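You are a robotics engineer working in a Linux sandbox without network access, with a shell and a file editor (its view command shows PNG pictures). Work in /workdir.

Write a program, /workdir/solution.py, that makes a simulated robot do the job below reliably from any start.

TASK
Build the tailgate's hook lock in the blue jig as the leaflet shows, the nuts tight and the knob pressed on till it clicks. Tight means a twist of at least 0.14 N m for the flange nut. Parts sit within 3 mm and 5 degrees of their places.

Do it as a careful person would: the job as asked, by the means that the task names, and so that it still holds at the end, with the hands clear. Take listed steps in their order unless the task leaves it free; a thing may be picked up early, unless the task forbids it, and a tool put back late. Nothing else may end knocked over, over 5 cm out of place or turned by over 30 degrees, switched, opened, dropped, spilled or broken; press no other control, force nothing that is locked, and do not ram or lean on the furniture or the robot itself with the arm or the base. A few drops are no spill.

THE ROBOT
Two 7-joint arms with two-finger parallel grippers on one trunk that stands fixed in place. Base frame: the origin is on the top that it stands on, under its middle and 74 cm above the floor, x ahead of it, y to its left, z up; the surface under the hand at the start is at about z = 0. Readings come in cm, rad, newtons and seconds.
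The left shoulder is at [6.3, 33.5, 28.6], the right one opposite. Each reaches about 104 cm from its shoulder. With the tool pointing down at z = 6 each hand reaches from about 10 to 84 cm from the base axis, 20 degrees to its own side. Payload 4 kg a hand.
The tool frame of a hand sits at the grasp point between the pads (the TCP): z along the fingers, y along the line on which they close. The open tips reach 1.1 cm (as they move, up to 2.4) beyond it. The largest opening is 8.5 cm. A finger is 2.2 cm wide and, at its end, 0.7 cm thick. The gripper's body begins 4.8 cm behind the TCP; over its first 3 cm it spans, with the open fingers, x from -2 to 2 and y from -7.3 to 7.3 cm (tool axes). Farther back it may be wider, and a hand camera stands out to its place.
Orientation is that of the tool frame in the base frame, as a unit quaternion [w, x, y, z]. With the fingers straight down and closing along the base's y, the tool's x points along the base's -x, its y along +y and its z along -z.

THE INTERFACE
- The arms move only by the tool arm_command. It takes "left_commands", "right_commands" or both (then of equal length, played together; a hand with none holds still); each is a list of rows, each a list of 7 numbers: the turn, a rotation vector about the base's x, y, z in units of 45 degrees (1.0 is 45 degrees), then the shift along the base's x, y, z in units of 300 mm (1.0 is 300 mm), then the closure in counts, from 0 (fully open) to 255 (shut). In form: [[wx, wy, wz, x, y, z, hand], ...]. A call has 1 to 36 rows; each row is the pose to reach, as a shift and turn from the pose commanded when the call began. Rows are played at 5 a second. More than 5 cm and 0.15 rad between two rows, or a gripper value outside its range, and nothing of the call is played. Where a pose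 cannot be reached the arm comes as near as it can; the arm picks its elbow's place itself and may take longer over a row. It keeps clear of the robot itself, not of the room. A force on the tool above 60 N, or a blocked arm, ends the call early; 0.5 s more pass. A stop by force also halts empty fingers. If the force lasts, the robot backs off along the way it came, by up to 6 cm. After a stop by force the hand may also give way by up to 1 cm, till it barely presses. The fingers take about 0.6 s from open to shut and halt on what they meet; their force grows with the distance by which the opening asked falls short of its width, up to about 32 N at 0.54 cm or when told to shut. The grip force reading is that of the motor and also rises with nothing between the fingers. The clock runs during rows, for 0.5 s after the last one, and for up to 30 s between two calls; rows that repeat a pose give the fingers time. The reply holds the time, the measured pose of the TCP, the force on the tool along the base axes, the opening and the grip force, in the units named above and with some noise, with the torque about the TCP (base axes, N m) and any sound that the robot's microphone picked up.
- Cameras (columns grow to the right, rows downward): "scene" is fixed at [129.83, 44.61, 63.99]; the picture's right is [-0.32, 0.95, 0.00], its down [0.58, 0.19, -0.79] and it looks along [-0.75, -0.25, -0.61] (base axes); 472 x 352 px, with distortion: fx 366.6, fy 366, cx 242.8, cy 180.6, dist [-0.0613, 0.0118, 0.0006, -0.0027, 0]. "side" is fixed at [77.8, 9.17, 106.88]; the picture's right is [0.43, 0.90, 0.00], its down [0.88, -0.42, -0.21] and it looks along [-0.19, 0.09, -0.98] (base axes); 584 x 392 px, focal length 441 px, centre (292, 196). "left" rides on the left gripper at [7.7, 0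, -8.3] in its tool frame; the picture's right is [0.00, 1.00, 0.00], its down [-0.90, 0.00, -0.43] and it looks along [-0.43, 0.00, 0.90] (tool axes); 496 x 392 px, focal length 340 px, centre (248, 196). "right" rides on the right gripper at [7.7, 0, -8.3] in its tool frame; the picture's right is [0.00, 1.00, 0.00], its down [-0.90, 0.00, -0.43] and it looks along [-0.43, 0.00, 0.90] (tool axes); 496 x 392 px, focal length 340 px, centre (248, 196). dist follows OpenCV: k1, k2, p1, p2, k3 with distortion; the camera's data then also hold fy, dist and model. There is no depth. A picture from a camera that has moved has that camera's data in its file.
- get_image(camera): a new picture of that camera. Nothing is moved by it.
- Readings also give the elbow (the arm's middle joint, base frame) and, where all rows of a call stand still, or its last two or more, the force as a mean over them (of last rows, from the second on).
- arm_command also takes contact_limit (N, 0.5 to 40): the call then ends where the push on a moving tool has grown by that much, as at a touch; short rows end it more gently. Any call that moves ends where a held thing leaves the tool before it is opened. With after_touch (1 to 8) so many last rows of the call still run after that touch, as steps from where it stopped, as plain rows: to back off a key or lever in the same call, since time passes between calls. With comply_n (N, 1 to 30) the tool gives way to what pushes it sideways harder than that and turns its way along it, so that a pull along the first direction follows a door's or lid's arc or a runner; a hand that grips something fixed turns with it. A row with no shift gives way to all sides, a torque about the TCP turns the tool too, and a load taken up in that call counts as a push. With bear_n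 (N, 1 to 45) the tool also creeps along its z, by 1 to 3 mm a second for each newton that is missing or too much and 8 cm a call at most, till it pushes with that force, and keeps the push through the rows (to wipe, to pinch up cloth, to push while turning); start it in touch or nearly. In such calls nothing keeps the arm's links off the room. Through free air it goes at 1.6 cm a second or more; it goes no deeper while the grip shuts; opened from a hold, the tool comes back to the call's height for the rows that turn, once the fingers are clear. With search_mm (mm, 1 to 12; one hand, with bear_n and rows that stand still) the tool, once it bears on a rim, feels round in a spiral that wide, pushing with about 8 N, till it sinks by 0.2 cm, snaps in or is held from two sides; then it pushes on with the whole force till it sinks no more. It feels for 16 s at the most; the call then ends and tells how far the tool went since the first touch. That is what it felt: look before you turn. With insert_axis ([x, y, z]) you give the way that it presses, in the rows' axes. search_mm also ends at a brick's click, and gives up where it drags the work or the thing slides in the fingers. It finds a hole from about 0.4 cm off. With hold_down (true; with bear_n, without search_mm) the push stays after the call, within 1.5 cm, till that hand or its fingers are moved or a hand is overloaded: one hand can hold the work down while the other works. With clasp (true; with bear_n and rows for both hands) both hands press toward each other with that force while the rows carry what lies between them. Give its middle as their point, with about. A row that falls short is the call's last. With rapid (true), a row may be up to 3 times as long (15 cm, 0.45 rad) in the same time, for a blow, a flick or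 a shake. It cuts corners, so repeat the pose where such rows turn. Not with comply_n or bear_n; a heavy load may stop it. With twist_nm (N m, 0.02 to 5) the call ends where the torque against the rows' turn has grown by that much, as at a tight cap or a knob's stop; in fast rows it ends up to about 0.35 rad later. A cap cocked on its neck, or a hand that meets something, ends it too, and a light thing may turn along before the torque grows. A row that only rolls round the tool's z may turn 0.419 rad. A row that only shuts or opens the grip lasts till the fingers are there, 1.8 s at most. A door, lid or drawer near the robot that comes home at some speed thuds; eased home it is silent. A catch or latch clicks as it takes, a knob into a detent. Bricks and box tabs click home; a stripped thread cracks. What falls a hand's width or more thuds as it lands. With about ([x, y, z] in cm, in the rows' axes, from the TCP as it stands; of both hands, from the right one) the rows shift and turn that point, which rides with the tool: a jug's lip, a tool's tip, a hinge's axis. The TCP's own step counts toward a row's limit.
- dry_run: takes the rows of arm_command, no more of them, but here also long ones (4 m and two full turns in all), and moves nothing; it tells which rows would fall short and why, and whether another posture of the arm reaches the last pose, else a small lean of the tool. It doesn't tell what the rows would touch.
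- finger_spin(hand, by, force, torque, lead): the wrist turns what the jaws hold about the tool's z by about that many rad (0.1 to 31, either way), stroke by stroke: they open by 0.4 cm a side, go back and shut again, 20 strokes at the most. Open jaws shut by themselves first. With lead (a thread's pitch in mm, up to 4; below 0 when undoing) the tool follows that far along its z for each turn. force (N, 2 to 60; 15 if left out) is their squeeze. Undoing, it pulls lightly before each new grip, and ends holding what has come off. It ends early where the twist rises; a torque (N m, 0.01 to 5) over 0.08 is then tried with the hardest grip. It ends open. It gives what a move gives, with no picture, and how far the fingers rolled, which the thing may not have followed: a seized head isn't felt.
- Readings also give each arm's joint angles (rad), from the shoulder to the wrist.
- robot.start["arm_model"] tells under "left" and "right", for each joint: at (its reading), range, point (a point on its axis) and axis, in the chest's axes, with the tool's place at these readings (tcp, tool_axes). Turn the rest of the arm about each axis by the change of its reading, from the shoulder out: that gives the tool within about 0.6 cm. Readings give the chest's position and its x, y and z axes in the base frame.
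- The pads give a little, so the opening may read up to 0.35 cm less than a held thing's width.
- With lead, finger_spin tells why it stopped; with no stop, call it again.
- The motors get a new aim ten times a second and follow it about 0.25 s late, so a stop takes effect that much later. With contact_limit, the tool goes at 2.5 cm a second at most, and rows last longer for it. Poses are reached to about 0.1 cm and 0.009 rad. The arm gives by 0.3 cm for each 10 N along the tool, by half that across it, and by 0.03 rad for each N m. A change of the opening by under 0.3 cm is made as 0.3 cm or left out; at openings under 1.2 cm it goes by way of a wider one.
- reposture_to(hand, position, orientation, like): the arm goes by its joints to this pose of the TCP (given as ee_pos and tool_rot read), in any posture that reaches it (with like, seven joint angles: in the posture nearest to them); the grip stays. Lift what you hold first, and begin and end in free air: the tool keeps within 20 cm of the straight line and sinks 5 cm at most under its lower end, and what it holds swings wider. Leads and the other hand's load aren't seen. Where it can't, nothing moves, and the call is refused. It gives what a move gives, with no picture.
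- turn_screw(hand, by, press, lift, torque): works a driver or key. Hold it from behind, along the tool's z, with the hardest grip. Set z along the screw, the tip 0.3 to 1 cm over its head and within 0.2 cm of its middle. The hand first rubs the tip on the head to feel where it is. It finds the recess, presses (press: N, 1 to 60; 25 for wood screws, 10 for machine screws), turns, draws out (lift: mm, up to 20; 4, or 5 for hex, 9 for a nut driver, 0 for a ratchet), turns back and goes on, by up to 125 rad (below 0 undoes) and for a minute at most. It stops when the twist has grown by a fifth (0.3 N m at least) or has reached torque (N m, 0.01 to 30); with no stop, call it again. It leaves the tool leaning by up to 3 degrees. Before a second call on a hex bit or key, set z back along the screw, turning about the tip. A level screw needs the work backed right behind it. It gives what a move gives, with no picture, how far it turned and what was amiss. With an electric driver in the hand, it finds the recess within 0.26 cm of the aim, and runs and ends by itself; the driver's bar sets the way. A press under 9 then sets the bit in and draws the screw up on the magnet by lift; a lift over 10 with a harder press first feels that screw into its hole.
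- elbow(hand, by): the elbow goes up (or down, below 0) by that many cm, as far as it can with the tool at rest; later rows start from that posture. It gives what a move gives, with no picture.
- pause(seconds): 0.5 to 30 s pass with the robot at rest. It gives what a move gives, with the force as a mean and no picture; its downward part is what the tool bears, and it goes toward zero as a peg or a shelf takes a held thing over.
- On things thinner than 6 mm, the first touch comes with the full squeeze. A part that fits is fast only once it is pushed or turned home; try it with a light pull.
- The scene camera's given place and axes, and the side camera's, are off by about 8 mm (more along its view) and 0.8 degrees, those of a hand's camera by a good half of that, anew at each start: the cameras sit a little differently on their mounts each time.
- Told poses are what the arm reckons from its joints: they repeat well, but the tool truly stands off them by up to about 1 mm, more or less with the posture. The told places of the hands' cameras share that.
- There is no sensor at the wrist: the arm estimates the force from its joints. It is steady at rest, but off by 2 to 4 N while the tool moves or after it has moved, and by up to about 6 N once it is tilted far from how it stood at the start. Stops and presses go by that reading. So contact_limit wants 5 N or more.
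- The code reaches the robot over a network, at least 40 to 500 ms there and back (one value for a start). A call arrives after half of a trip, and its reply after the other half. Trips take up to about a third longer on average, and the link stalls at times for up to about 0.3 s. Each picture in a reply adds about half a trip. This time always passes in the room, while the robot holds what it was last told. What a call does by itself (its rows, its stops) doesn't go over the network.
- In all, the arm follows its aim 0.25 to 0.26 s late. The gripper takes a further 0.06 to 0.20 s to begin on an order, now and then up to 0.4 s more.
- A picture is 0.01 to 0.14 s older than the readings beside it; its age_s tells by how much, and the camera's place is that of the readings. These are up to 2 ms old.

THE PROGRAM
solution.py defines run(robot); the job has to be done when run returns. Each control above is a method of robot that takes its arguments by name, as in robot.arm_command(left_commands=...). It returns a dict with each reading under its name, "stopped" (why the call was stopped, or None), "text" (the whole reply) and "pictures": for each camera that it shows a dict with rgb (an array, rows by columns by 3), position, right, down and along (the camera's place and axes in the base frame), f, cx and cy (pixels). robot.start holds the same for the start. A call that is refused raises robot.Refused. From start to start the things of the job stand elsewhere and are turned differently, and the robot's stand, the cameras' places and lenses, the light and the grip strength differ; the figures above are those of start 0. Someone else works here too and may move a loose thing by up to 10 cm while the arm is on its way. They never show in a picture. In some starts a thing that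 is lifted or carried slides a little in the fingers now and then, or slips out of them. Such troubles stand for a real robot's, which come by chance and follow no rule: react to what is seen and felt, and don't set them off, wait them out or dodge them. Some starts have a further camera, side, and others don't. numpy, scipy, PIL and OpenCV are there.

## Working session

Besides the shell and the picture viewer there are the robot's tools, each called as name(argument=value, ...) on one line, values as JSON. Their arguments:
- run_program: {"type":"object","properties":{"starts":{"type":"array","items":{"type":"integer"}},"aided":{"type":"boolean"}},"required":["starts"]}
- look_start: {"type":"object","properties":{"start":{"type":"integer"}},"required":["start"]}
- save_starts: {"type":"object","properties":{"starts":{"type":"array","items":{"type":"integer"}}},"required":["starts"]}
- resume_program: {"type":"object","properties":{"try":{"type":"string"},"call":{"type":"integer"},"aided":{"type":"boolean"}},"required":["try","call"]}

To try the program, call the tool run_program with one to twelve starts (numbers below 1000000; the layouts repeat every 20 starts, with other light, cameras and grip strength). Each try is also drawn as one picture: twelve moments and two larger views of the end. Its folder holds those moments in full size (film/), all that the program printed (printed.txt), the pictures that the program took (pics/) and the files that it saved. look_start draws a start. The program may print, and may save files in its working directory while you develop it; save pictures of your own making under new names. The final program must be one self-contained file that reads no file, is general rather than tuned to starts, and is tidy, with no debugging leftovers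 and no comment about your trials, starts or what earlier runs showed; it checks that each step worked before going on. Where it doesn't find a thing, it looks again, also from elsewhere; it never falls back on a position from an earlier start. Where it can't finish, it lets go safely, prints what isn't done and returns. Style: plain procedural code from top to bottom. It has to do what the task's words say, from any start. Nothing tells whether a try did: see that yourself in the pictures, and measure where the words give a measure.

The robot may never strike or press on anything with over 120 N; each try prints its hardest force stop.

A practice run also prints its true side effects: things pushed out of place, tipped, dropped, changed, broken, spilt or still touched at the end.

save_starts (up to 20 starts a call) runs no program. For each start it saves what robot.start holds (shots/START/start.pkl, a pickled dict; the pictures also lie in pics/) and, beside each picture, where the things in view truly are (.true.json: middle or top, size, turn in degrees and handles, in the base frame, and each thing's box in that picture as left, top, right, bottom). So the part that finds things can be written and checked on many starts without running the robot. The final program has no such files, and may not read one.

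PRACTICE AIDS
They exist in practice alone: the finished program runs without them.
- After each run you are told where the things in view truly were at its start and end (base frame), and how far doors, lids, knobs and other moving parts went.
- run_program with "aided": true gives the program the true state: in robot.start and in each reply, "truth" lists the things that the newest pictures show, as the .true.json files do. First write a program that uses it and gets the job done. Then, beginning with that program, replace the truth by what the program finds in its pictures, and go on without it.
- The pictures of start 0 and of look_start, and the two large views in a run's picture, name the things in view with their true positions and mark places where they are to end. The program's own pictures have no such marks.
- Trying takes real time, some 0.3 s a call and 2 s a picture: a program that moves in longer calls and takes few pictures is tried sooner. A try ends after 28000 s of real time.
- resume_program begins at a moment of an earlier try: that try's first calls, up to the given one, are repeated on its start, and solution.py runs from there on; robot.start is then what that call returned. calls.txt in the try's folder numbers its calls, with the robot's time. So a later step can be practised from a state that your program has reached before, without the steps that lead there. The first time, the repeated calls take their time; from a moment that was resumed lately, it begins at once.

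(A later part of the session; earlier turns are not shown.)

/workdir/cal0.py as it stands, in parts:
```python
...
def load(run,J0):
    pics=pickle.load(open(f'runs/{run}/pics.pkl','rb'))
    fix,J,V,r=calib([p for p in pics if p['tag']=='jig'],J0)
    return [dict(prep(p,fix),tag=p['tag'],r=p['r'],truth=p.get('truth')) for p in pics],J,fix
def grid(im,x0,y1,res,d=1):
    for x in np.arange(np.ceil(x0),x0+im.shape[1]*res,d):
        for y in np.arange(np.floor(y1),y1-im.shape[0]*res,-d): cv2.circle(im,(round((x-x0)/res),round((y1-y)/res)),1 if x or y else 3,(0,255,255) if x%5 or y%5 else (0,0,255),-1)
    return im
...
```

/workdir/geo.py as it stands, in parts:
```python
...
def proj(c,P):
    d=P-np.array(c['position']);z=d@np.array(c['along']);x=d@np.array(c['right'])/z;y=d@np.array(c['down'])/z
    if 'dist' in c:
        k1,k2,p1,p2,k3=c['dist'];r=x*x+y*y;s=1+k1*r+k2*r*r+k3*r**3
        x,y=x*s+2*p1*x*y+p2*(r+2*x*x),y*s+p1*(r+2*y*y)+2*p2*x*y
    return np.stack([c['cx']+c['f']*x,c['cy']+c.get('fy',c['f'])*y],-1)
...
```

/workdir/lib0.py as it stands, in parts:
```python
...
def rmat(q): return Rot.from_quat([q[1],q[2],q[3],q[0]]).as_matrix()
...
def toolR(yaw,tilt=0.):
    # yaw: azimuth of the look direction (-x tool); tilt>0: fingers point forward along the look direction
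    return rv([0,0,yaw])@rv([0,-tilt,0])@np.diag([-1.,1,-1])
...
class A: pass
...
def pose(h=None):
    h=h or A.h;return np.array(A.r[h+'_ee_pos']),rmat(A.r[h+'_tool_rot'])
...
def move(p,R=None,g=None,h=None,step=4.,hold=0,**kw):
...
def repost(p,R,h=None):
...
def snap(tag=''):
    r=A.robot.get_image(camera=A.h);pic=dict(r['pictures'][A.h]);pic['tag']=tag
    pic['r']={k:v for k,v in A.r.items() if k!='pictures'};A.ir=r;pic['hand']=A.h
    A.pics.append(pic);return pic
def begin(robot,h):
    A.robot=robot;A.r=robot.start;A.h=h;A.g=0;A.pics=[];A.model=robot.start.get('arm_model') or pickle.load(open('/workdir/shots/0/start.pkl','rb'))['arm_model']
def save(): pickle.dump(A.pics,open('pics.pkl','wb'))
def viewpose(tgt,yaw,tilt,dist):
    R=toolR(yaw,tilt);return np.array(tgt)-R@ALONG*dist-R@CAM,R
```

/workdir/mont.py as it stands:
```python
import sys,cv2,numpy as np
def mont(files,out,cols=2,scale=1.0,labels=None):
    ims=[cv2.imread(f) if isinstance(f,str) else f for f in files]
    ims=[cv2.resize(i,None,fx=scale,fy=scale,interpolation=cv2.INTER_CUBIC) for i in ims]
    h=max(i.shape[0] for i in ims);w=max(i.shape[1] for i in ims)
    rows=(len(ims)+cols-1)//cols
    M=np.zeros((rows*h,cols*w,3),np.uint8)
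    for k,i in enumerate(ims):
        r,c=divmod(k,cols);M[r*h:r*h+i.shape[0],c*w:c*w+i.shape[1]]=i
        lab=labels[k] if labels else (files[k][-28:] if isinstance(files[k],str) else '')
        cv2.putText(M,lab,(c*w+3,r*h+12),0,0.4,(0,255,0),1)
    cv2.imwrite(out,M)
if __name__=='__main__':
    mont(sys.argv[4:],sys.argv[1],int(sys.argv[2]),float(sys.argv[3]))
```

View /workdir/v/a.png

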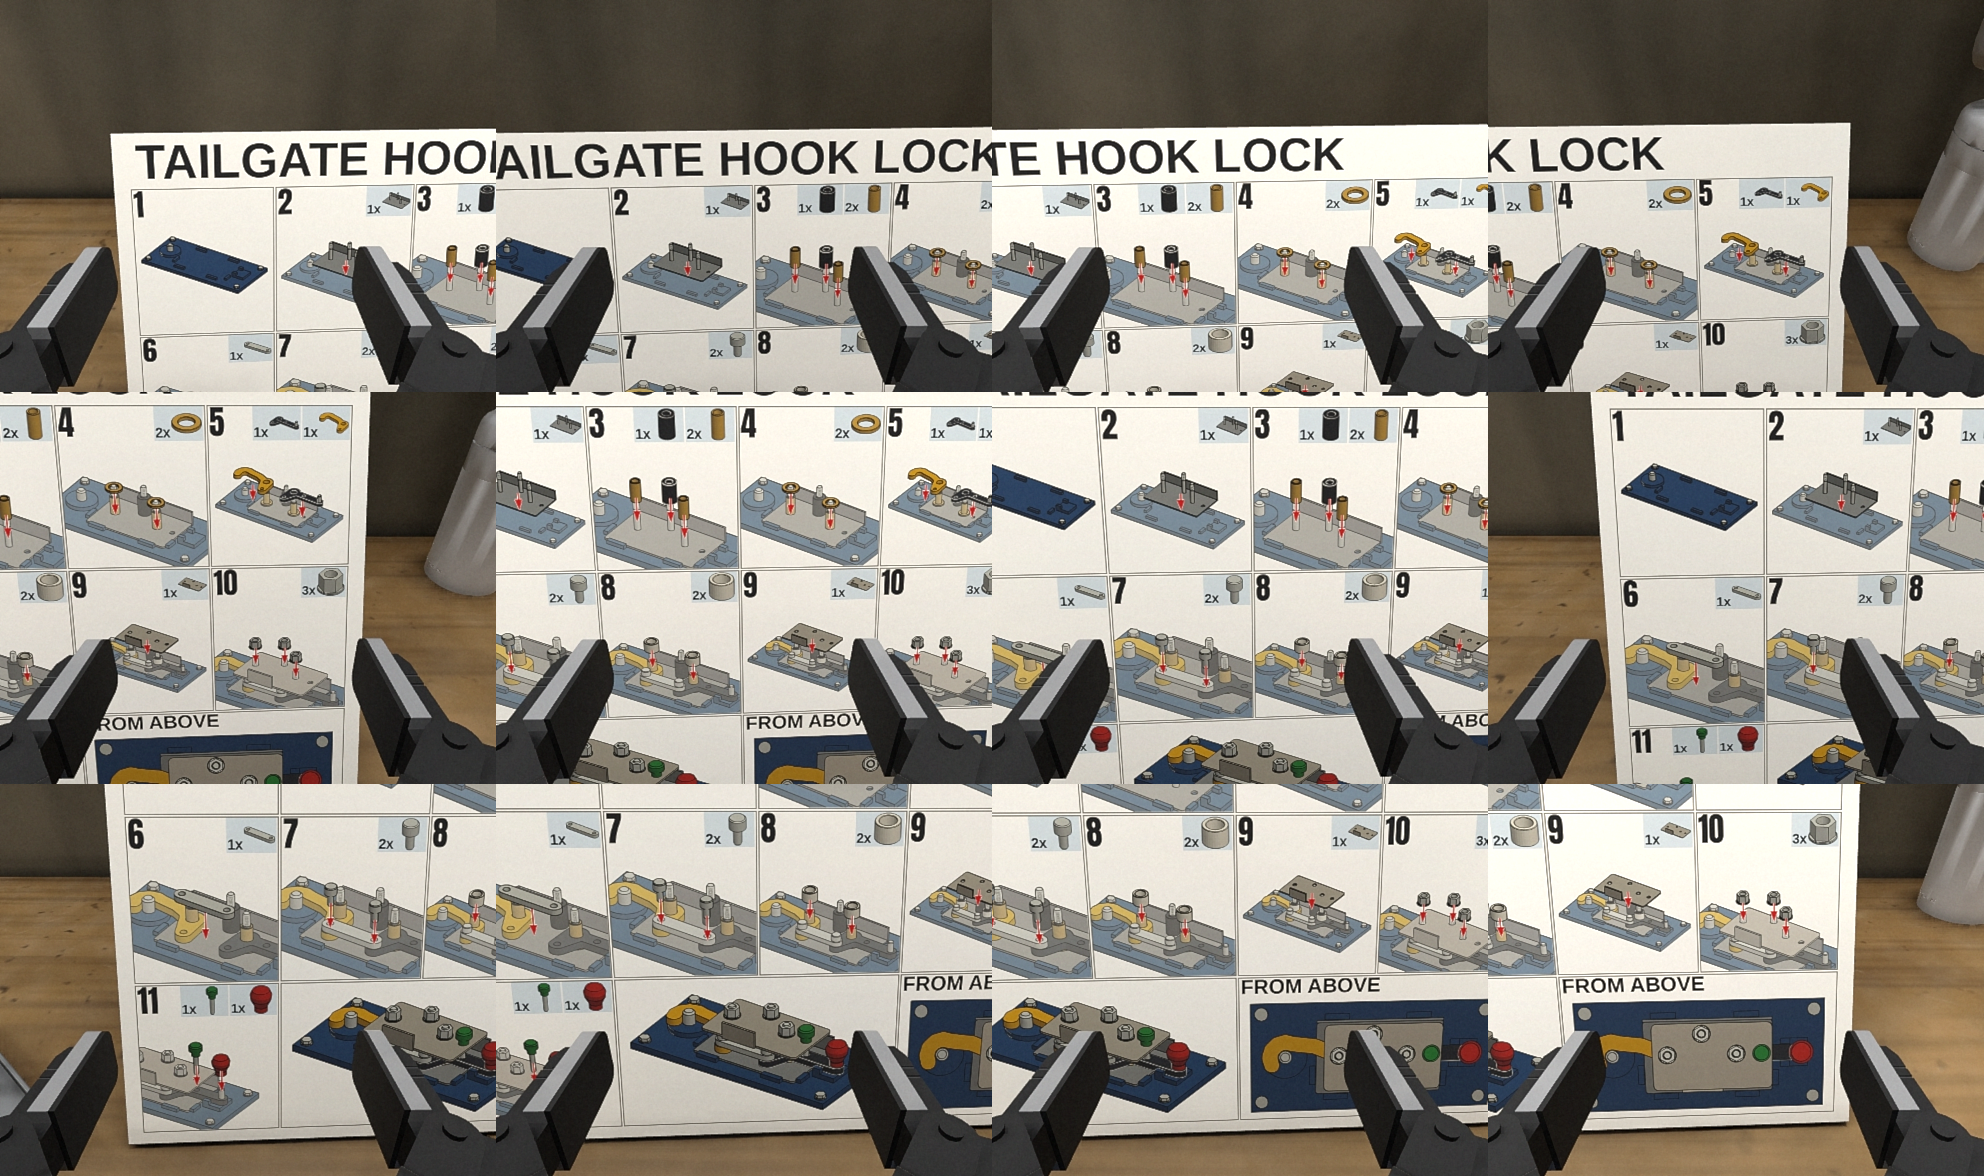

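```bash
cd /workdir; cat lib0.py > solution.py; cat >> solution.py <<'E'
def run(robot):
    tr=robot.start['truth'];t0=time.time()
    h,o,s='left','right',1
    begin(robot,h);base=np.array([6,33*s])
    move(pose(o)[0]*[1,1,0]+[0,0,42],h=o)
    move([46,-25*s,42],h=o)
    move(pose()[0]*[1,1,0]+[0,0,36])
    def view(tgt,rel,tilt,dist,tag):
        az=np.arctan2(tgt[1]-base[1],tgt[0]-base[0])
        p,R=viewpose(tgt,az+np.pi+np.radians(rel),np.radians(tilt),dist)
        d=np.linalg.norm(p-31*R[:,2]-[*base,28.6])
        if d>72.5 or d<27:return
        move(pose()[0]*[1,1,0]+[0,0,max(pose()[0][2],16)])
        if not repost(p*[1,1,0]+[0,0,max(p[2],16)],R):return
        move(p,R,hold=2);snap(tag)
    J=np.array([50,15.5*s,1.])
    for dx,rel,tilt,dist in [(5,-135,0,30),(-6,-70,0,26),(0,0,0,32),(6,0,-25,26),(-5,70,0,28),(4,135,0,30)]: view(J+[dx,0,0],rel,tilt,dist,'jig')
    for c in (0,40,80,120,160,190,220,240,255,200,150,100,50,0):
        move(pose()[0],g=c,hold=5);print(c,A.r['left_opening'],A.r['left_gripper_force'],A.r['t'])
        if c in(80,160,220,255):snap('finger')
    P={}
    for t in tr:
        c=np.array(t['centre']);d=np.linalg.norm(c[:2]-base)
        print(t['name'],c)
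        if t['name'] in('rubber buffer','pivot bush','thrust washer','spacer collar','flange nut','link bar','link pin') and 20<d<68: P[t['name']]=c
    P['knob']=np.array([30,16,1.5])
    for n,c in P.items():
        for rel,tilt,dist in [(-100,0,17),(0,-25,17),(0,25,18),(100,0,17)]: view(c,rel,tilt,dist,n)
    cam=robot.start['pictures']['side'];C=np.array(cam['position']);al=np.array(cam['along']);print(C,al)
    p=C+al*30;z=np.r_[p[:2]-base,0];z-=al*(z@al);z/=np.linalg.norm(z)
    move(pose()[0]*[1,1,0]+[0,0,40]);repost([55,25,55],toolR(np.pi,-.8))
    for k,x in enumerate((-al,np.cross(z,al))):
        R=np.c_[x,np.cross(z,x),z];repost(p+z*8,R)
        for g in ((0,200) if k==0 else (200,)):
            move(pose()[0],g=g,hold=5)
            pic=dict(robot.get_image(camera='side')['pictures']['side']);pic.update(tag='hand',r={k:v for k,v in A.r.items() if k!='pictures'});A.pics.append(pic)
    print(len(A.pics),time.time()-t0,A.pics[0]['right'],A.pics[0]['position'])
    save()
E
```

```text
(no output)
```

run_program(starts=[5], aided=true)

```text
start 5: the program ran to its end; ended at 311 s after 135 calls; force stops 0; side effects: none; picture: runs/006_start5/film.png
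truly, at the start (base frame, cm): back plate middle [81.6, 1.7, 2.8], turned -159.0 degrees; lock hook middle [77.2, 22.8, 0.5], turned -112.0 degrees; lock lever middle [90.3, 29.5, 1.4], turned 68.0 degrees; link bar middle [59.1, 34.5, 0.4], turned -123.0 degrees; pivot bush middle [22.0, 9.5, 1.7], turned -169.0 degrees; thrust washer middle [51.0, 31.5, 1.4], turned 180.0 degrees; spacer collar middle [40.6, 27.3, 0.9], turned 178.0 degrees; link pin middle [27.5, 33.0, 3.9], turned 180.0 degrees; pivot bush middle [33.2, 27.5, 1.7], turned 134.0 degrees; thrust washer middle [45.2, 31.4, 1.4], turned 172.0 degrees; spacer collar middle [36.6, 31.9, 0.9], turned -14.0 degrees; link pin middle [22.0, 33.0, 3.9], turned -180.0 degrees; rubber buffer middle [46.4, 37.3, 1.7], turned -114.0 degrees; cover plate middle [16.1, -4.4, 1.2], turned -160.0 degrees; safety pin middle [15.0, 12.9, 0.8], turned 139.0 degrees; flange nut middle [19.2, 27.3, 0.7], turned -141.0 degrees
truly, at the end (base frame, cm): back plate middle [81.6, 1.7, 2.8], turned -159.0 degrees; lock hook middle [77.2, 22.8, 0.5], turned -112.0 degrees; lock lever middle [90.3, 29.5, 1.4], turned 68.0 degrees; link bar middle [59.1, 34.5, 0.4], turned -123.0 degrees; pivot bush middle [22.0, 9.5, 1.7], turned -169.0 degrees; thrust washer middle [51.0, 31.5, 1.4], turned 180.0 degrees; spacer collar middle [40.6, 27.3, 0.9], turned 178.0 degrees; link pin middle [27.5, 33.0, 3.9], turned 180.0 degrees; pivot bush middle [33.2, 27.5, 1.7], turned 134.0 degrees; thrust washer middle [45.2, 31.4, 1.4], turned 172.0 degrees; spacer collar middle [36.6, 31.9, 0.9], turned -14.0 degrees; link pin middle [22.0, 33.0, 3.9], turned -180.0 degrees; rubber buffer middle [46.4, 37.3, 1.7], turned -114.0 degrees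; cover plate middle [16.1, -4.4, 1.2], turned -160.0 degrees; safety pin middle [15.0, 12.9, 0.8], turned 139.0 degrees; flange nut middle [19.2, 27.3, 0.7], turned -141.0 degrees
0 8.53 0.0 56.5
40 7.23 0.0 58.5
80 5.85 0.0 60.8
120 4.52 0.1 63.2
160 3.12 0.0 65.2
190 2.13 0.0 67.5
220 1.12 0.0 69.6
240 0.47 0.1 71.9
255 0.0 35.8 73.8
200 1.79 0.0 76.1
150 3.48 0.0 78.3
100 5.2 0.0 80.6
50 6.89 0.0 82.8
0 8.48 0.0 84.9
back plate [81.6  1.7  2.8]
lock hook [77.2 22.8  0.5]
lock lever [90.3 29.5  1.4]
link bar [59.1 34.5  0.4]
pivot bush [22.   9.5  1.7]
thrust washer [51.  31.5  1.4]
spacer collar [40.6 27.3  0.9]
link pin [27.5 33.   3.9]
pivot bush [33.2 27.5  1.7]
thrust washer [45.2 31.4  1.4]
spacer collar [36.6 31.9  0.9]
link pin [22.  33.   3.9]
rubber buffer [46.4 37.3  1.7]
cover plate [16.1 -4.4  1.2]
safety pin [15.  12.9  0.8]
flange nut [19.2 27.3  0.7]
[ 62.28  47.92 118.76] [-0.0581 -0.2335 -0.9706]
33 156.50770115852356 [-0.4287  0.9034 -0.0021] [43.25  9.87 28.14]
```

```bash
cd /workdir; cat > t.py <<'E'
import pickle,cv2,numpy as np
from mont import mont
P=pickle.load(open('runs/006_start5/pics.pkl','rb'))
print([p['tag'] for p in P])
g=lambda p:cv2.convertScaleAbs(p['rgb'][...,::-1],alpha=1.6)
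mont([g(p)[196-70:196+70,248-70:248+70] for p in P if p['tag'] not in('jig','finger','hand')],'v/a.png',8,1.7)
mont([g(p) for p in P if p['tag'] in('hand','finger')],'v/b.png',4,.85)
E
python3 t.py
```

```text
['jig', 'jig', 'jig', 'jig', 'jig', 'jig', 'finger', 'finger', 'finger', 'finger', 'link bar', 'link bar', 'link bar', 'link bar', 'pivot bush', 'pivot bush', 'pivot bush', 'thrust washer', 'thrust washer', 'thrust washer', 'spacer collar', 'spacer collar', 'spacer collar', 'link pin', 'rubber buffer', 'rubber buffer', 'rubber buffer', 'knob', 'knob', 'knob', 'hand', 'hand', 'hand']
```

View /workdir/v/a.png

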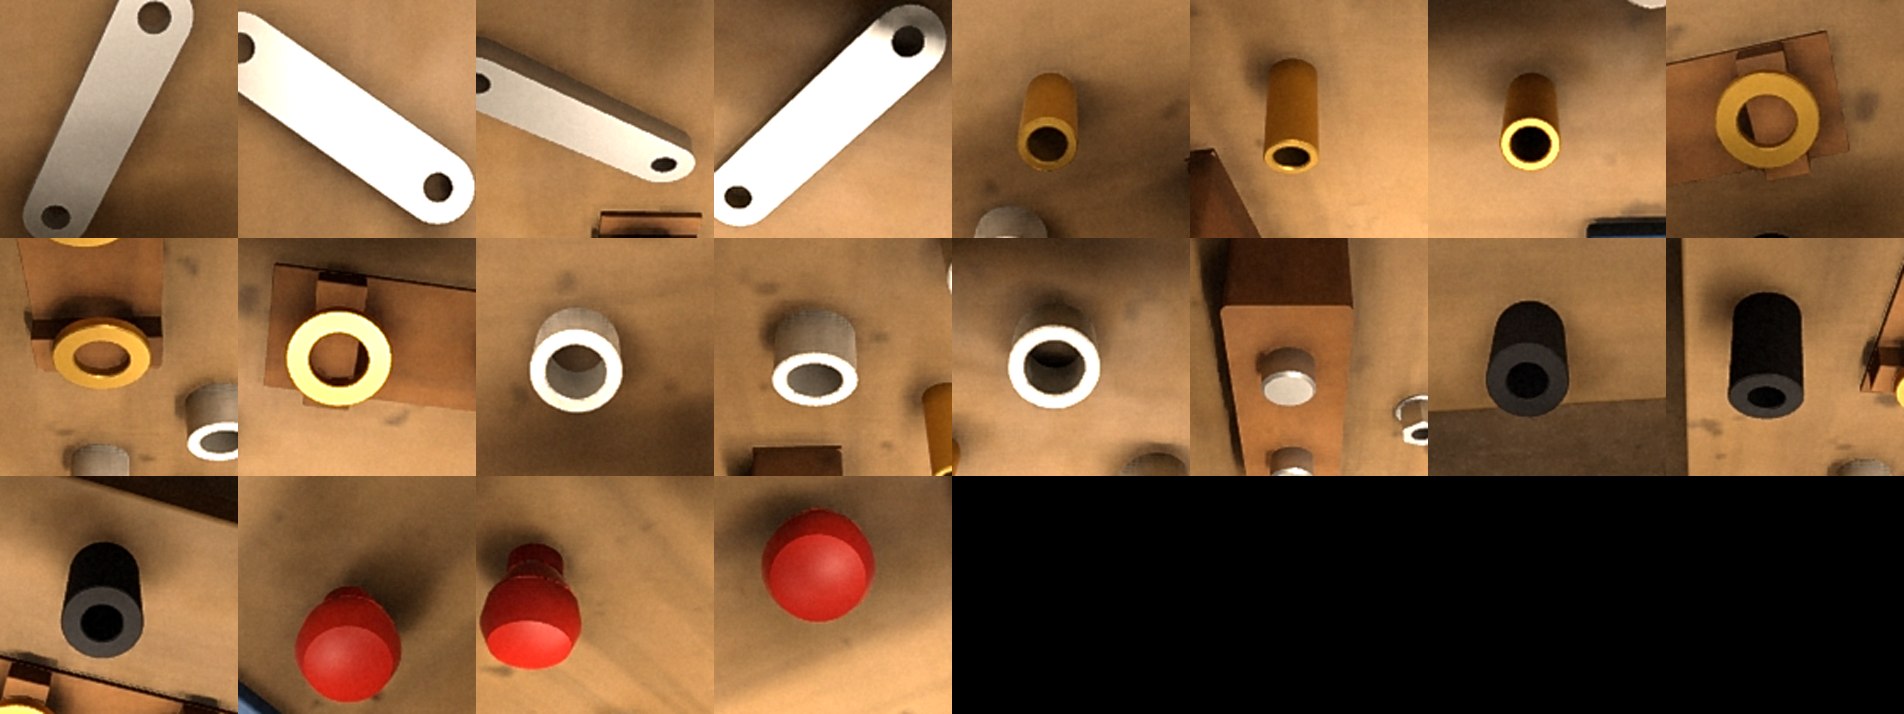

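View /workdir/v/b.png

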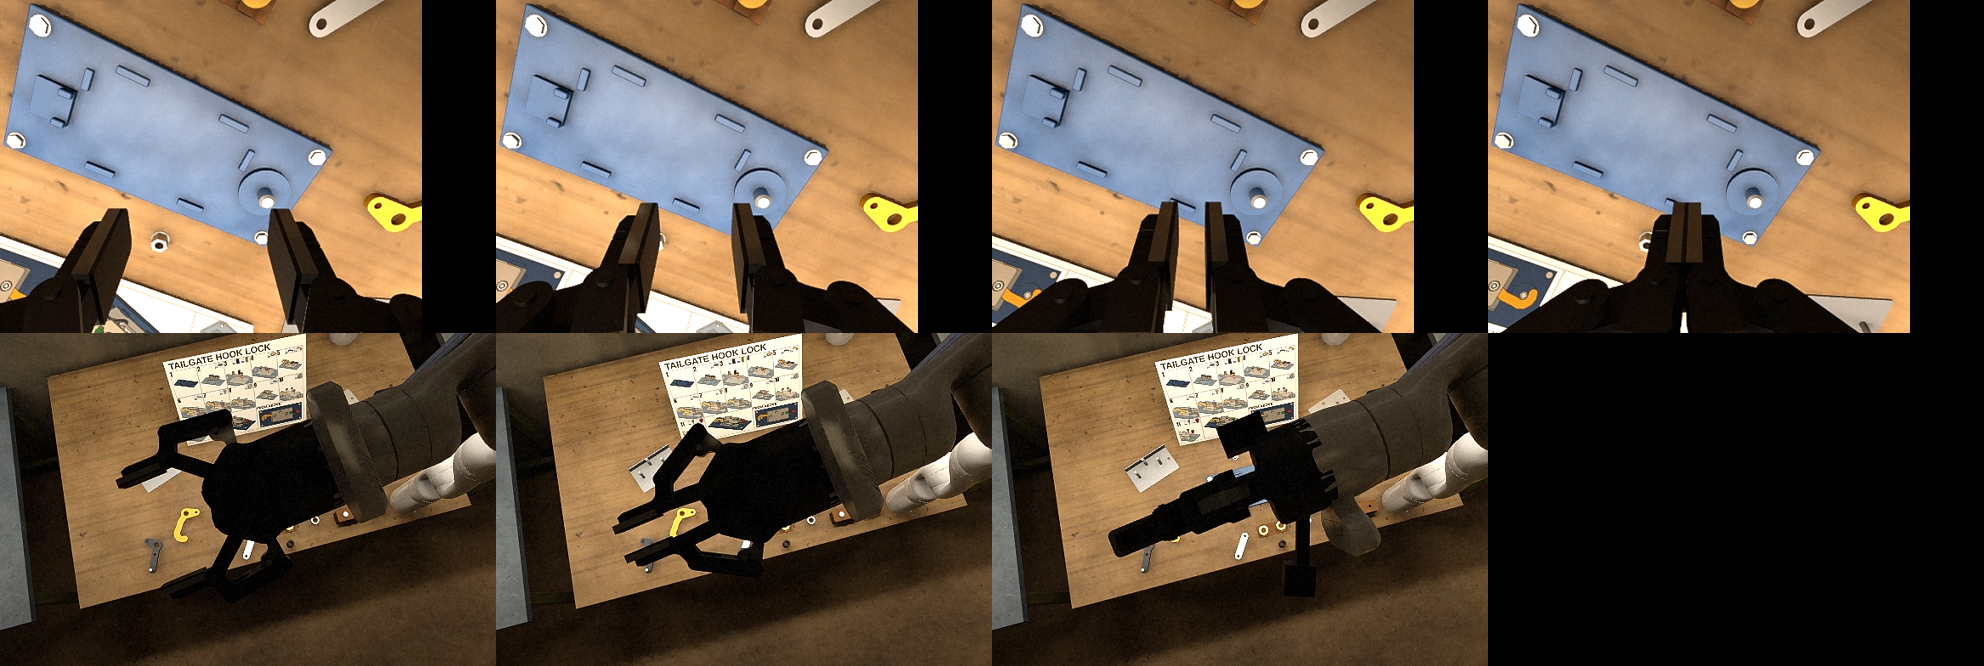

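```bash
cd /workdir; cat > t.py <<'E'
import pickle,cv2,numpy as np
from mont import mont
from geo import proj
from lib0 import rmat
from cal0 import grid
P=[p for p in pickle.load(open('runs/006_start5/pics.pkl','rb')) if p['tag']=='hand']
ims=[]
for k,p in enumerate(P):
    R=rmat(p['r']['left_tool_rot']);t=np.array(p['r']['left_ee_pos']);res=.05
    Z,U=np.meshgrid(np.arange(-26,4,res),np.arange(11,-11,-res))
    Q=np.stack([U*(k==2),U*(k<2),Z],-1)@R.T+t
    uv=proj(p,Q).astype(np.float32)
    im=cv2.remap(p['rgb'][...,::-1].copy(),uv[...,0],uv[...,1],cv2.INTER_CUBIC)
    im=(255*(im/255.)**.5).astype(np.uint8)
    ims.append(grid(im,-26,11,res));print(p['r']['left_opening'],(np.array(p['position'])-t)@R)
mont(ims,'v/a.png',3,1)
E
python3 t.py
```

```text
8.48 [ 2.99807890e+01  2.54026139e-03 -8.11691974e+00]
1.79 [ 3.00090558e+01 -5.73149952e-03 -8.06381647e+00]
1.79 [-0.08177186 30.03524568 -7.91261209]
```

View /workdir/v/a.png

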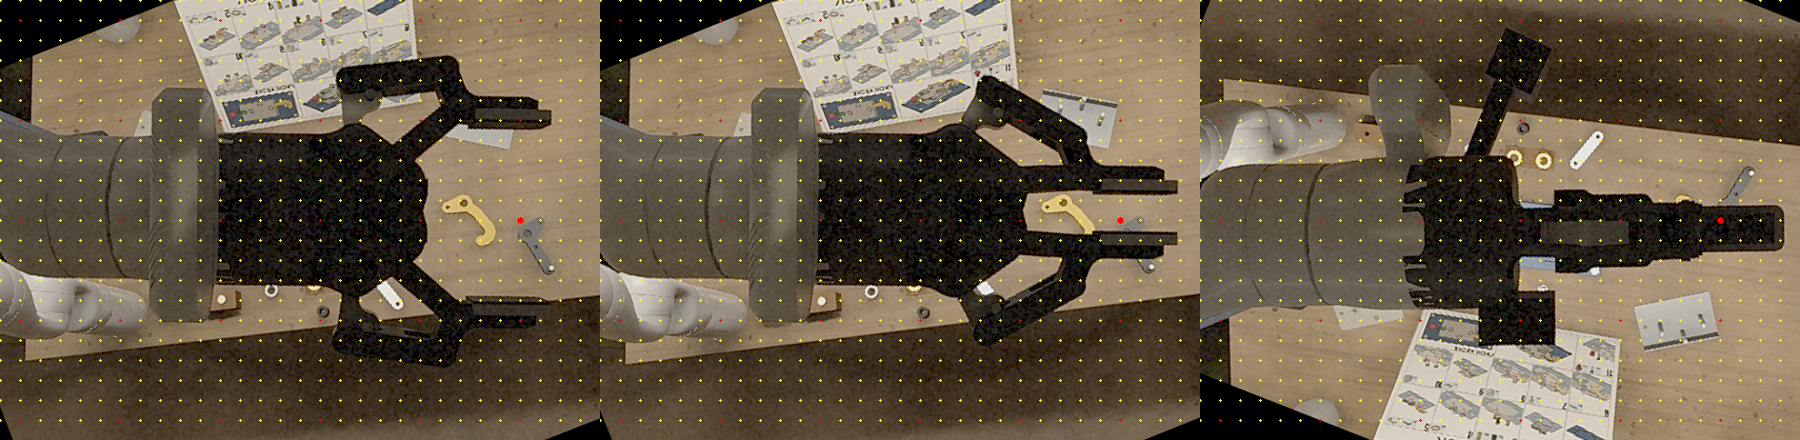

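```bash
cd /workdir; cat > src/a_base.py <<'E'
"""Builds the tailgate's hook lock in the blue jig, step by step as the leaflet shows.

The arm on the jig's side does the work, guided by its hand camera. Lengths are in cm, angles in
rad, and a pose is a 4 x 4 matrix.
"""
from types import SimpleNamespace

import cv2
import numpy as np
from scipy.spatial import ConvexHull
from scipy.spatial.transform import Rotation

S = SimpleNamespace()  # what the program knows of the robot and the table
UP = np.array([0.0, 0.0, 1.0])
inv = np.linalg.inv
norm = np.linalg.norm


# ---------------------------------------------------------------- Geometry

def rot(vector):
    return Rotation.from_rotvec(vector).as_matrix()


def turn_of(matrix):
    return Rotation.from_matrix(matrix).as_rotvec()


def about(axis, angle):
    """Rotation about x, y or z (0, 1 or 2); an array of angles gives an array of rotations."""
    return rot(np.asarray(angle, float)[..., None] * np.eye(3)[axis])


def frame(place=(0, 0, 0), turn=np.eye(3)):
    pose = np.zeros(np.broadcast_shapes(np.shape(place)[:-1], np.shape(turn)[:-2]) + (4, 4))
    pose[..., :3, :3], pose[..., :3, 3], pose[..., 3, 3] = turn, place, 1
    return pose


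def flat(x, y, z, yaw=0.0):
    return frame((x, y, z), about(2, yaw))


def raised(pose, height):
    return frame((0, 0, height)) @ pose


def apply(pose, points):
    points = np.asarray(points, float)
    if pose.ndim == 2:
        return points @ pose[:3, :3].T + pose[:3, 3]
    return points @ pose[:, :3, :3].transpose(0, 2, 1) + pose[:, None, :3, 3]


def nudged(pose, step):
    """The pose shifted by step[:3] and turned about its own origin by step[3:]."""
    return frame(pose[:3, 3] + step[:3], rot(step[3:]) @ pose[:3, :3])


def change(old, new):
    """The step that nudges the old pose into the new one."""
    return np.r_[new[:3, 3] - old[:3, 3], turn_of(new[:3, :3] @ old[:3, :3].T)]


def yaw_of(pose):
    return np.arctan2(pose[1, 0], pose[0, 0])


def unit(vectors):
    return vectors / (norm(vectors, axis=-1, keepdims=True) + 1e-12)


def wrap(angle):
    return (angle + np.pi) % (2 * np.pi) - np.pi


# ---------------------------------------------------------------- Shapes made of convex pieces

def ring(x, y, radius, z, count=32):
    angle = np.arange(count) * 2 * np.pi / count
    return np.c_[x + radius * np.cos(angle), y + radius * np.sin(angle), np.full(count, z)]


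def lathe(profile, x=0.0, y=0.0, count=32):
    """A turned piece, from (radius, z) pairs."""
    return np.vstack([ring(x, y, radius, z, count) for radius, z in profile])


def slab(discs, low, high):
    """A flat piece stretched round (x, y, radius) discs."""
    return np.vstack([ring(x, y, radius, z) for x, y, radius in discs for z in (low, high)])


def box(x0, x1, y0, y1, z0, z1):
    return np.array([[x, y, z] for x in (x0, x1) for y in (y0, y1) for z in (z0, z1)], float)


def planes_of(piece):
    return np.unique(ConvexHull(piece).equations.round(5), axis=0)


def depth_in(planes, points):
    """How deep the points lie in a convex piece; below zero outside."""
    return -(points @ planes[:, :3].T + planes[:, 3]).max(1)


def hull_edges(piece, spacing):
    """Rows of (point, direction, one face's normal, the other's) along a piece's edges."""
    hull, rows = ConvexHull(piece), []
    for face, (corners, others) in enumerate(zip(hull.simplices, hull.neighbors)):
        for k, other in enumerate(others):
            first, second = hull.equations[[face, other], :3]
            if other < face or first @ second > 0.9999:
                continue
            a, b = piece[corners[k - 1]], piece[corners[k - 2]]
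            count = max(1, round(norm(b - a) / spacing))
            for share in (np.arange(count) + 0.5) / count:
                rows.append([a + share * (b - a), unit(b - a), first, second])
    return np.array(rows)


def hull_skin(piece, spacing):
    """Rows of (point, normal) spread over a piece's faces."""
    hull, random = ConvexHull(piece), np.random.default_rng(0)
    corners = piece[hull.simplices]
    area = norm(np.cross(corners[:, 1] - corners[:, 0], corners[:, 2] - corners[:, 0]), axis=1)
    face = random.choice(len(area), int(hull.area / spacing ** 2) + 1, p=area / area.sum())
    points = np.einsum("nk,nkd->nd", random.dirichlet([1, 1, 1], len(face)), corners[face])
    return np.stack([points, hull.equations[face, :3]], 1)


def shape(pieces, holes=(), spacing=0.2):
    """Edges and skin of a body made of convex pieces; holes are (x, y, radius, z of the rim)."""
    planes = [planes_of(piece) for piece in pieces]
    edges, skin = [], []
    for k, piece in enumerate(pieces):
        rim, face = hull_edges(piece, spacing), hull_skin(piece, 1.5 * spacing)
        for other in planes[:k] + planes[k + 1:]:
            for side, across in ((2, 3), (3, 2)):
                outside = rim[:, 0] + 0.03 * rim[:, side] - 0.005 * rim[:, across]
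                rim = rim[(depth_in(other, outside) < 0) | (abs(rim[:, side, 2]) > 0.95)]
            face = face[depth_in(other, face[:, 0] + 0.03 * face[:, 1]) < 0]
        edges.append(rim)
        skin.append(face)
    skin = np.vstack(skin)
    for x, y, radius, z in holes:
        out = ring(0, 0, 1, 0, max(16, int(2 * np.pi * radius / spacing)))
        edges.append(np.stack([out * radius + (x, y, z), np.cross(UP, out), 0 * out + UP, -out], 1))
        skin = skin[norm(skin[:, 0, :2] - (x, y), axis=1) > radius]
    return SimpleNamespace(pieces=pieces, planes=planes, edges=np.vstack(edges), skin=skin,
                           corners=np.vstack(pieces))
E
cat > src/c_see.py <<'E'


# ---------------------------------------------------------------- Matching shapes to pictures

def project(view, points):
    local = apply(inv(view.camera), points)
    return local[..., :2] / np.maximum(local[..., 2:], 0.1) * view.focal + view.centre


def in_picture(view, pixels, border=3):
    return ((pixels > border) & (pixels < np.array(view.image.shape[1::-1]) - 1 - border)).all(-1)


def sample(image, pixels):
    return cv2.remap(image, pixels.astype(np.float32), None, cv2.INTER_CUBIC,
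                     borderMode=cv2.BORDER_REPLICATE)


def solids(body, pose):
    """The planes of a placed body's pieces, each set with a ball that holds the piece."""
    return [(planes @ inv(pose), apply(pose, piece.mean(0)), norm(piece - piece.mean(0), axis=1).max())
            for planes, piece in zip(body.planes, body.pieces)]


def hidden(points, eye, blockers):
    """Which points a blocker hides from the eye."""
    covered, ray = np.zeros(len(points), bool), unit(points - eye)
    for planes, middle, radius in blockers:
        along = ray @ (middle - eye)
        near = np.flatnonzero(~covered & ((middle - eye) @ (middle - eye) - along ** 2 < radius ** 2))
        if len(near):
            here = points[near] @ planes[:, :3].T + planes[:, 3] + 0.015
            there = planes[:, :3] @ eye + planes[:, 3] + 0.015
            cut = here / np.where(here == there, 1e-9, here - there)
            covered[near] = (~((here > 0) & (there > 0)).any(1)
                             & (np.where(here > 0, cut, 0).max(1) < np.where(there > 0, cut, 1).min(1)))
    return covered


def visible(body, pose, view, rows, blockers):
    """Of rows that begin with a point and a direction on a body, those in view, in the base frame."""
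    points, directions = apply(pose, rows[:, 0]), rows[:, 1] @ pose[:3, :3].T
    seen = in_picture(view, project(view, points))
    seen[seen] = ~hidden(points[seen], view.camera[:3, 3], [*view.blockers, *solids(body, pose), *blockers])
    return points[seen], directions[seen]


def contour(body, eye):
    """The edges that show from an eye in the body's frame: its silhouette and its sharp creases."""
    points, _, first, second = body.edges.transpose(1, 0, 2)
    front, back = (((eye - points) * normal).sum(1) > 0 for normal in (first, second))
    return body.edges[(front != back) | (front & ((first * second).sum(1) < 0.8))]


def outline(body, pose, view, blockers=()):
    return visible(body, pose, view, contour(body, apply(inv(pose), view.camera[:3, 3])), blockers)


def contrast(step, level):
    """The strength of a colour step; a change of hue counts for more than one of shade."""
    shade = step.mean(-1, keepdims=True)
    return np.sqrt(shade[..., 0] ** 2 + 4 * ((step - shade) ** 2).mean(-1)) / (level + 20)


def seek_edges(view, points, directions, reach):
    """Seeks an edge within reach pixels across each point.

    Gives how far off it is, how a shift of the point changes that, and how clear the edge is.
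    """
    if not len(points):
        return np.zeros(0), np.zeros((0, 3)), np.zeros(0)
    pixels = project(view, points)
    along = unit(project(view, points + 0.01 * directions) - pixels)
    across = np.c_[-along[:, 1], along[:, 0]]
    steps = np.arange(-reach - 1.5, reach + 1.6, 0.5)
    lines = pixels[:, None] + steps[:, None] * across[:, None]
    profile = sum(sample(view.image, lines + k * along[:, None]) for k in (-1, 0, 1)) / 3
    strength = contrast(profile[:, 2:] - profile[:, :-2], profile.mean((1, 2))[:, None])
    peaks = (strength[:, 1:-1] >= strength[:, :-2]) & (strength[:, 1:-1] > strength[:, 2:])
    best = np.argmax(peaks * np.minimum(strength[:, 1:-1], 0.15) * np.exp(-(steps[2:-2] / reach) ** 2), 1)
    row = np.arange(len(points))
    before, peak, after = strength[row, best], strength[row, best + 1], strength[row, best + 2]
    offset = steps[2:-2][best] + 0.25 * (before - after) / np.minimum(before - 2 * peak + after, -1e-9)
    found = peaks[row, best] & (peak > 0.025)
    local = apply(inv(view.camera), points)
    slope = np.c_[across, -(across * local[:, :2]).sum(1) / local[:, 2]] * view.focal / local[:, 2:]
    return found * offset, slope @ view.camera[:3, :3].T, found * np.minimum(peak / 0.08, 1)


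def solve(slopes, offsets, weights, reach, slack, drift):
    """The step that best explains the offsets, leaves outliers out and keeps the drift in its slack."""
    step, stiffness = np.zeros(len(slack)), 1 / np.square(slack)
    for scale in np.geomspace(reach, max(0.45, reach / 6), 8):
        pull = slopes.T * weights / (1 + ((offsets - slopes @ step) / scale) ** 2)
        step = np.linalg.solve(pull @ slopes + np.diag(stiffness), pull @ offsets - stiffness * drift)
    return step


def fit(body, pose, views, slack, reaches=(5, 3, 2, 1.5), blockers=()):
    """Moves a body until its outline lies on the edges in the views."""
    start = pose
    for reach in reaches:
        found = []
        for view in views:
            points, directions = outline(body, pose, view, blockers)
            offset, slope, weight = seek_edges(view, points, directions, reach)
            found.append(np.c_[slope, np.cross(points - pose[:3, 3], slope), offset, weight])
        found = np.vstack(found)
        pose = nudged(pose, solve(found[:, :6], found[:, 6], found[:, 7], reach, slack, change(start, pose)))
    return pose
E
cat > shapes_dev.py <<'E'
# parametric shapes for measuring
exec(open('/workdir/src/a_base.py').read()); exec(open('/workdir/src/c_see.py').read())
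import pickle
from mont import mont
from lib0 import rmat
MOUNT=frame((7.7,0,-8.35),Rotation.from_euler('xyz',(-25.5,0,90),degrees=True).as_matrix())
def tip_of(w): return 1.1+np.sqrt(5.75**2-(w/2-.57)**2)-4.4
def hand_pieces(w,g=0.):
    t,y=tip_of(w),w/2;out=[]
    for s in(1,-1):
        m=np.array([1,s,1])
        out+=[box(-1.1-g,1.1+g,y-g,y+.7+g,t-3.8,t+g)*m,box(-.95-g,.95+g,y,y+1.35+g,t-4,t-.6+g)*m,
              np.r_[box(-1.4-g,1.4+g,y+.1-g,y+1.6+g,t-5,t-3.7+g),box(-1.6-g,1.6+g,y,y+3.1+g,t-5.6,t-4.4+g),box(-2,2,.6,7.3,-9.5,-7.6)]*m]
    return out
def mkview(pic,mount=MOUNT,h=None):
    h=pic['hand'];r=pic['r'];cam=frame(pic['position'],Rotation.from_matrix(np.c_[pic['right'],pic['down'],pic['along']]).as_matrix())
    tool=frame(r[h+'_ee_pos'],cam[:3,:3]@MOUNT[:3,:3].T)
    pcs=hand_pieces(r[h+'_opening'],.2);hb=SimpleNamespace(pieces=pcs,planes=[planes_of(p) for p in pcs])
    return SimpleNamespace(tool=tool,told=cam,camera=tool@mount,focal=pic['f'],centre=np.array([pic['cx'],pic['cy']])-.5,rgb=pic['rgb'],image=cv2.GaussianBlur(pic['rgb'].astype(np.float32),(0,0),.6),blockers=solids(hb,tool),tag=pic['tag'],r=r)
def draw(v,ms,s=2,crop=None,gain=1.5,bl=()):
    im=cv2.resize(cv2.convertScaleAbs(v.rgb[...,::-1],alpha=gain),None,fx=s,fy=s,interpolation=cv2.INTER_CUBIC)
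    for m,T in ms:
        P,_=outline(m,T,v,bl)
        for u in (project(v,P)+.5)*s-.5: cv2.circle(im,(int(u[0]*8),int(u[1]*8)),5,(255,0,255),-1,cv2.LINE_AA,3)
    if crop is not None:
        u=project(v,np.array(crop[0],float));w=crop[1];x,y=int(np.clip(u[0]-w,0,496-2*w)),int(np.clip(u[1]-w,0,392-2*w));im=im[y*s:(y+2*w)*s,x*s:(x+2*w)*s]
    return im
E
cat > t.py <<'E'
from shapes_dev import *
for run in ('004_start0','005_start12','005_start15','006_start5'):
    P=[p for p in pickle.load(open(f'runs/{run}/pics.pkl','rb')) if p['tag']!='hand']
    V=[mkview(p) for p in P];h=P[0]['hand']
    d=np.array([turn_of(rmat(v.r[h+'_tool_rot']).T@v.tool[:3,:3]) for v in V]);print(run,d.mean(0).round(4),d.std(0).round(4))
    d=np.array([turn_of(v.tool[:3,:3]@rmat(v.r[h+'_tool_rot']).T) for v in V]);print(run,d.mean(0).round(4),d.std(0).round(4))
    d=np.array([v.told[:3,3]-v.camera[:3,3] for v in V]);print(d.mean(0).round(3),d.std(0).round(3))
E
python3 t.py
```

```text
004_start0 [-0.      0.0005 -0.0014] [0.0014 0.0012 0.001 ]
004_start0 [-0.0017 -0.0004  0.0013] [0.0008 0.0009 0.0009]
[-0.092 -0.022 -0.005] [0.018 0.024 0.021]
005_start12 [ 0.0005  0.0006 -0.0003] [0.0008 0.0009 0.0009]
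005_start12 [ 0.0006 -0.0001  0.0004] [0.0007 0.0011 0.0008]
[-0.14  -0.146 -0.013] [0.018 0.014 0.016]
005_start15 [0.0001 0.0002 0.0009] [0.001  0.0007 0.0008]
005_start15 [-0.0007  0.0001 -0.0009] [0.0005 0.0009 0.0008]
[ 0.012 -0.101 -0.001] [0.017 0.019 0.015]
006_start5 [-0.0004  0.0003 -0.0005] [0.0013 0.0012 0.0007]
006_start5 [-0.001  -0.001   0.0006] [0.0007 0.0008 0.0007]
[-0.035 -0.075 -0.01 ] [0.017 0.017 0.016]
```

```bash
cd /workdir; cat >> shapes_dev.py <<'E'
RUNS={'004_start0':flat(50.1,15.77,0,np.pi),'005_start12':flat(50.1,-15.77,0,0),'005_start15':flat(50.1,15.77,0,np.pi),'006_start5':flat(50.1,15.77,0,np.pi)}
def loadviews(run):
    P=[p for p in pickle.load(open(f'/workdir/runs/{run}/pics.pkl','rb')) if p['tag']!='hand']
    V=[mkview(p) for p in P];h=P[0]['hand']
    tw=rot(np.mean([turn_of(rmat(v.r[h+'_tool_rot'])@v.tool[:3,:3].T) for v in V],0))
    sh=np.mean([apply(frame(v.r[h+'_ee_pos'],tw@v.tool[:3,:3]),MOUNT[:3,3])-v.told[:3,3] for v in V],0)
    for v,p in zip(V,P): v.tool=frame(v.told[:3,3]+sh,tw@v.told[:3,:3])@inv(MOUNT);v.camera=v.tool@MOUNT;v.truth=p.get('truth')
    return V
def calib(V,J,m,mount=MOUNT,reaches=(20,12,6,3,2,1.5,1.5),zs=.05):
    B=[SimpleNamespace(**{**vars(v),'image':cv2.GaussianBlur(np.repeat(200*(v.image[...,2:]>1.25*v.image[...,:1]+4),3,2).astype(np.float32),(0,0),1)}) for v in V]
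    plate=shape([box(-15,15,-6.8,6.8,.98,1)],spacing=.5)
    for reach in reaches:
        F=[]
        for v in (V if reach<6 else B):
            v.camera=v.tool@mount;P,T=outline(m if reach<6 else plate,J,v)
            off,G,w=seek_edges(v,P,T,reach);R=v.tool[:3,:3]
            F.append(np.c_[G,np.cross(P-J[:3,3],G),-G@R,-np.cross(P-v.camera[:3,3],G)@R,off,w])
        A=np.vstack(F);dr=np.r_[0,0,J[2,3],turn_of(J[:3,:3]@about(2,-yaw_of(J))),change(MOUNT,mount)]
        d=solve(A[:,:12],A[:,12],A[:,13],reach,[5,5,zs,1e-5,1e-5,.1,.3,.3,.3,.01,.01,.01],dr)
        J=nudged(J,d[:6]);mount=nudged(mount,d[6:])
    for v in V:v.camera=v.tool@mount
    return mount,J,[round(float(np.sqrt(np.average(np.minimum((f[:,12]-f[:,:12]@d)**2,1),weights=f[:,13]))),2) for f in F]
def ortho(v,T,x0,x1,y0,y1,z,res):
    X,Y=np.meshgrid(np.arange(x0,x1,res),np.arange(y1,y0,-res))
    return sample(v.rgb[...,::-1].copy(),project(v,apply(T,np.stack([X,Y,X*0+z],-1))))
def pfit(build,p,obs,free,slack,reaches=(4,3,2,1.5,1.5),ps=.3):
    """obs: list of [pose, views]; shape parameters by finite differences of nearest edge points"""
    from scipy.spatial import cKDTree
    p=dict(p);p0=dict(p)
    for reach in reaches:
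        m=build(SimpleNamespace(**p));ds=[]
        for k in free:
            e=.02;m2=build(SimpleNamespace(**{**p,k:p[k]+e}))
            f=lambda E:np.c_[E[:,0],.3*abs(E[:,1]),.3*(E[:,2]+E[:,3])]
            j=cKDTree(f(m2.edges)).query(f(m.edges))[1];d=(m2.edges[j,0]-m.edges[:,0])
            d-=m.edges[:,1]*(d*m.edges[:,1]).sum(1,keepdims=True);d[norm(d,axis=1)>4*e]=0;ds.append(d/e)
        ds=np.stack(ds,-1);tree=cKDTree(m.edges[:,0]);F=[];n=len(obs)
        for i,(T,V) in enumerate(obs):
            for v in V:
                P,D=outline(m,T,v)
                if not len(P):continue
                off,G,w=seek_edges(v,P,D,reach);j=tree.query(apply(inv(T),P))[1]
                A=np.zeros((len(P),6*n));A[:,6*i:6*i+6]=np.c_[G,np.cross(P-T[:3,3],G)]
                F.append(np.c_[A,np.einsum('nd,ndk->nk',G@T[:3,:3],ds[j]),off,w])
        A=np.vstack(F);d=solve(A[:,:-2],A[:,-2],A[:,-1],reach,np.r_[np.tile(slack,n),[ps]*len(free)],np.r_[np.zeros(6*n),[p[k]-p0[k] for k in free]])
        for i,o in enumerate(obs):o[0]=nudged(o[0],d[6*i:6*i+6])
        for k,x in zip(free,d[6*n:]):p[k]+=x
    r=A[:,-2]-A[:,:-2]@d
    print('rms',np.sqrt(np.average(np.minimum(r**2,1),weights=A[:,-1])).round(2),{k:round(float(p[k]),3) for k in free})
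    return p,build(SimpleNamespace(**p))
E
cat > t.py <<'E'
from shapes_dev import *
from cal0 import grid
JM=shape([box(-15,15,-6.8,6.8,0,1)],[(x,y,.85,1.1) for x in(-13.8,13.8) for y in(-5.6,5.6)],.5)
ims=[]
for run,J in RUNS.items():
    V=loadviews(run);W=[v for v in V if v.tag=='jig']
    for zs in(1e-4,1):
        mount,J,r=calib(W,J,JM,zs=zs);print(run,J[:3,3].round(3),yaw_of(J).round(4),change(MOUNT,mount).round(4),r)
    if run=='006_start5':
        ims=[grid(cv2.convertScaleAbs(ortho(v,J,-16,16,-7.5,7.5,1,.034),alpha=2),-16,7.5,.034) for v in (W[1],W[3],W[4],W[0])]
mont(ims,'v/a.png',2,1)
E
python3 t.py
```

```text
004_start0 [50.02  15.809 -0.   ] 3.138 [-0.0717  0.4215 -0.4234 -0.0077 -0.0062  0.0023] [0.43, 0.41, 0.38, 0.43, 0.35, 0.43, 0.5, 0.39, 0.42, 0.43, 0.45, 0.62, 0.39, 0.41]
004_start0 [ 5.0019e+01  1.5810e+01 -2.0000e-02] 3.1382 [-0.0795  0.4191 -0.4047 -0.0078 -0.006   0.0021] [0.44, 0.4, 0.4, 0.44, 0.35, 0.42, 0.47, 0.39, 0.42, 0.42, 0.44, 0.62, 0.41, 0.41]
005_start12 [ 50.141 -15.806   0.   ] -0.0119 [ 0.4332  0.2831 -0.0349  0.0139  0.0053  0.0144] [0.53, 0.6, 0.45, 0.61, 0.44, 0.6]
005_start12 [ 50.147 -15.813   0.302] 0.0019 [ 3.780e-01  2.300e-03 -4.024e-01  1.090e-02  7.800e-03 -1.000e-04] [0.48, 0.61, 0.48, 0.42, 0.45, 0.59]
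005_start15 [50.105 15.774  0.   ] 3.1408 [ 0.2563 -0.2402 -0.0086 -0.0109  0.0058 -0.0012] [0.46, 0.4, 0.44, 0.4, 0.59, 0.48]
005_start15 [50.097 15.773  0.102] 3.1359 [ 0.2411 -0.1629 -0.1277 -0.0106  0.0066  0.0039] [0.47, 0.4, 0.44, 0.37, 0.57, 0.49]
006_start5 [50.044 15.864 -0.   ] -3.1361 [-0.1947  0.2149  0.1954 -0.0096  0.0063 -0.0136] [0.46, 0.42, 0.57, 0.38, 0.45, 0.47]
006_start5 [50.053 15.863 -0.054] -3.1365 [-0.1968  0.2045  0.2622 -0.01    0.006  -0.0133] [0.46, 0.4, 0.55, 0.39, 0.43, 0.49]
```

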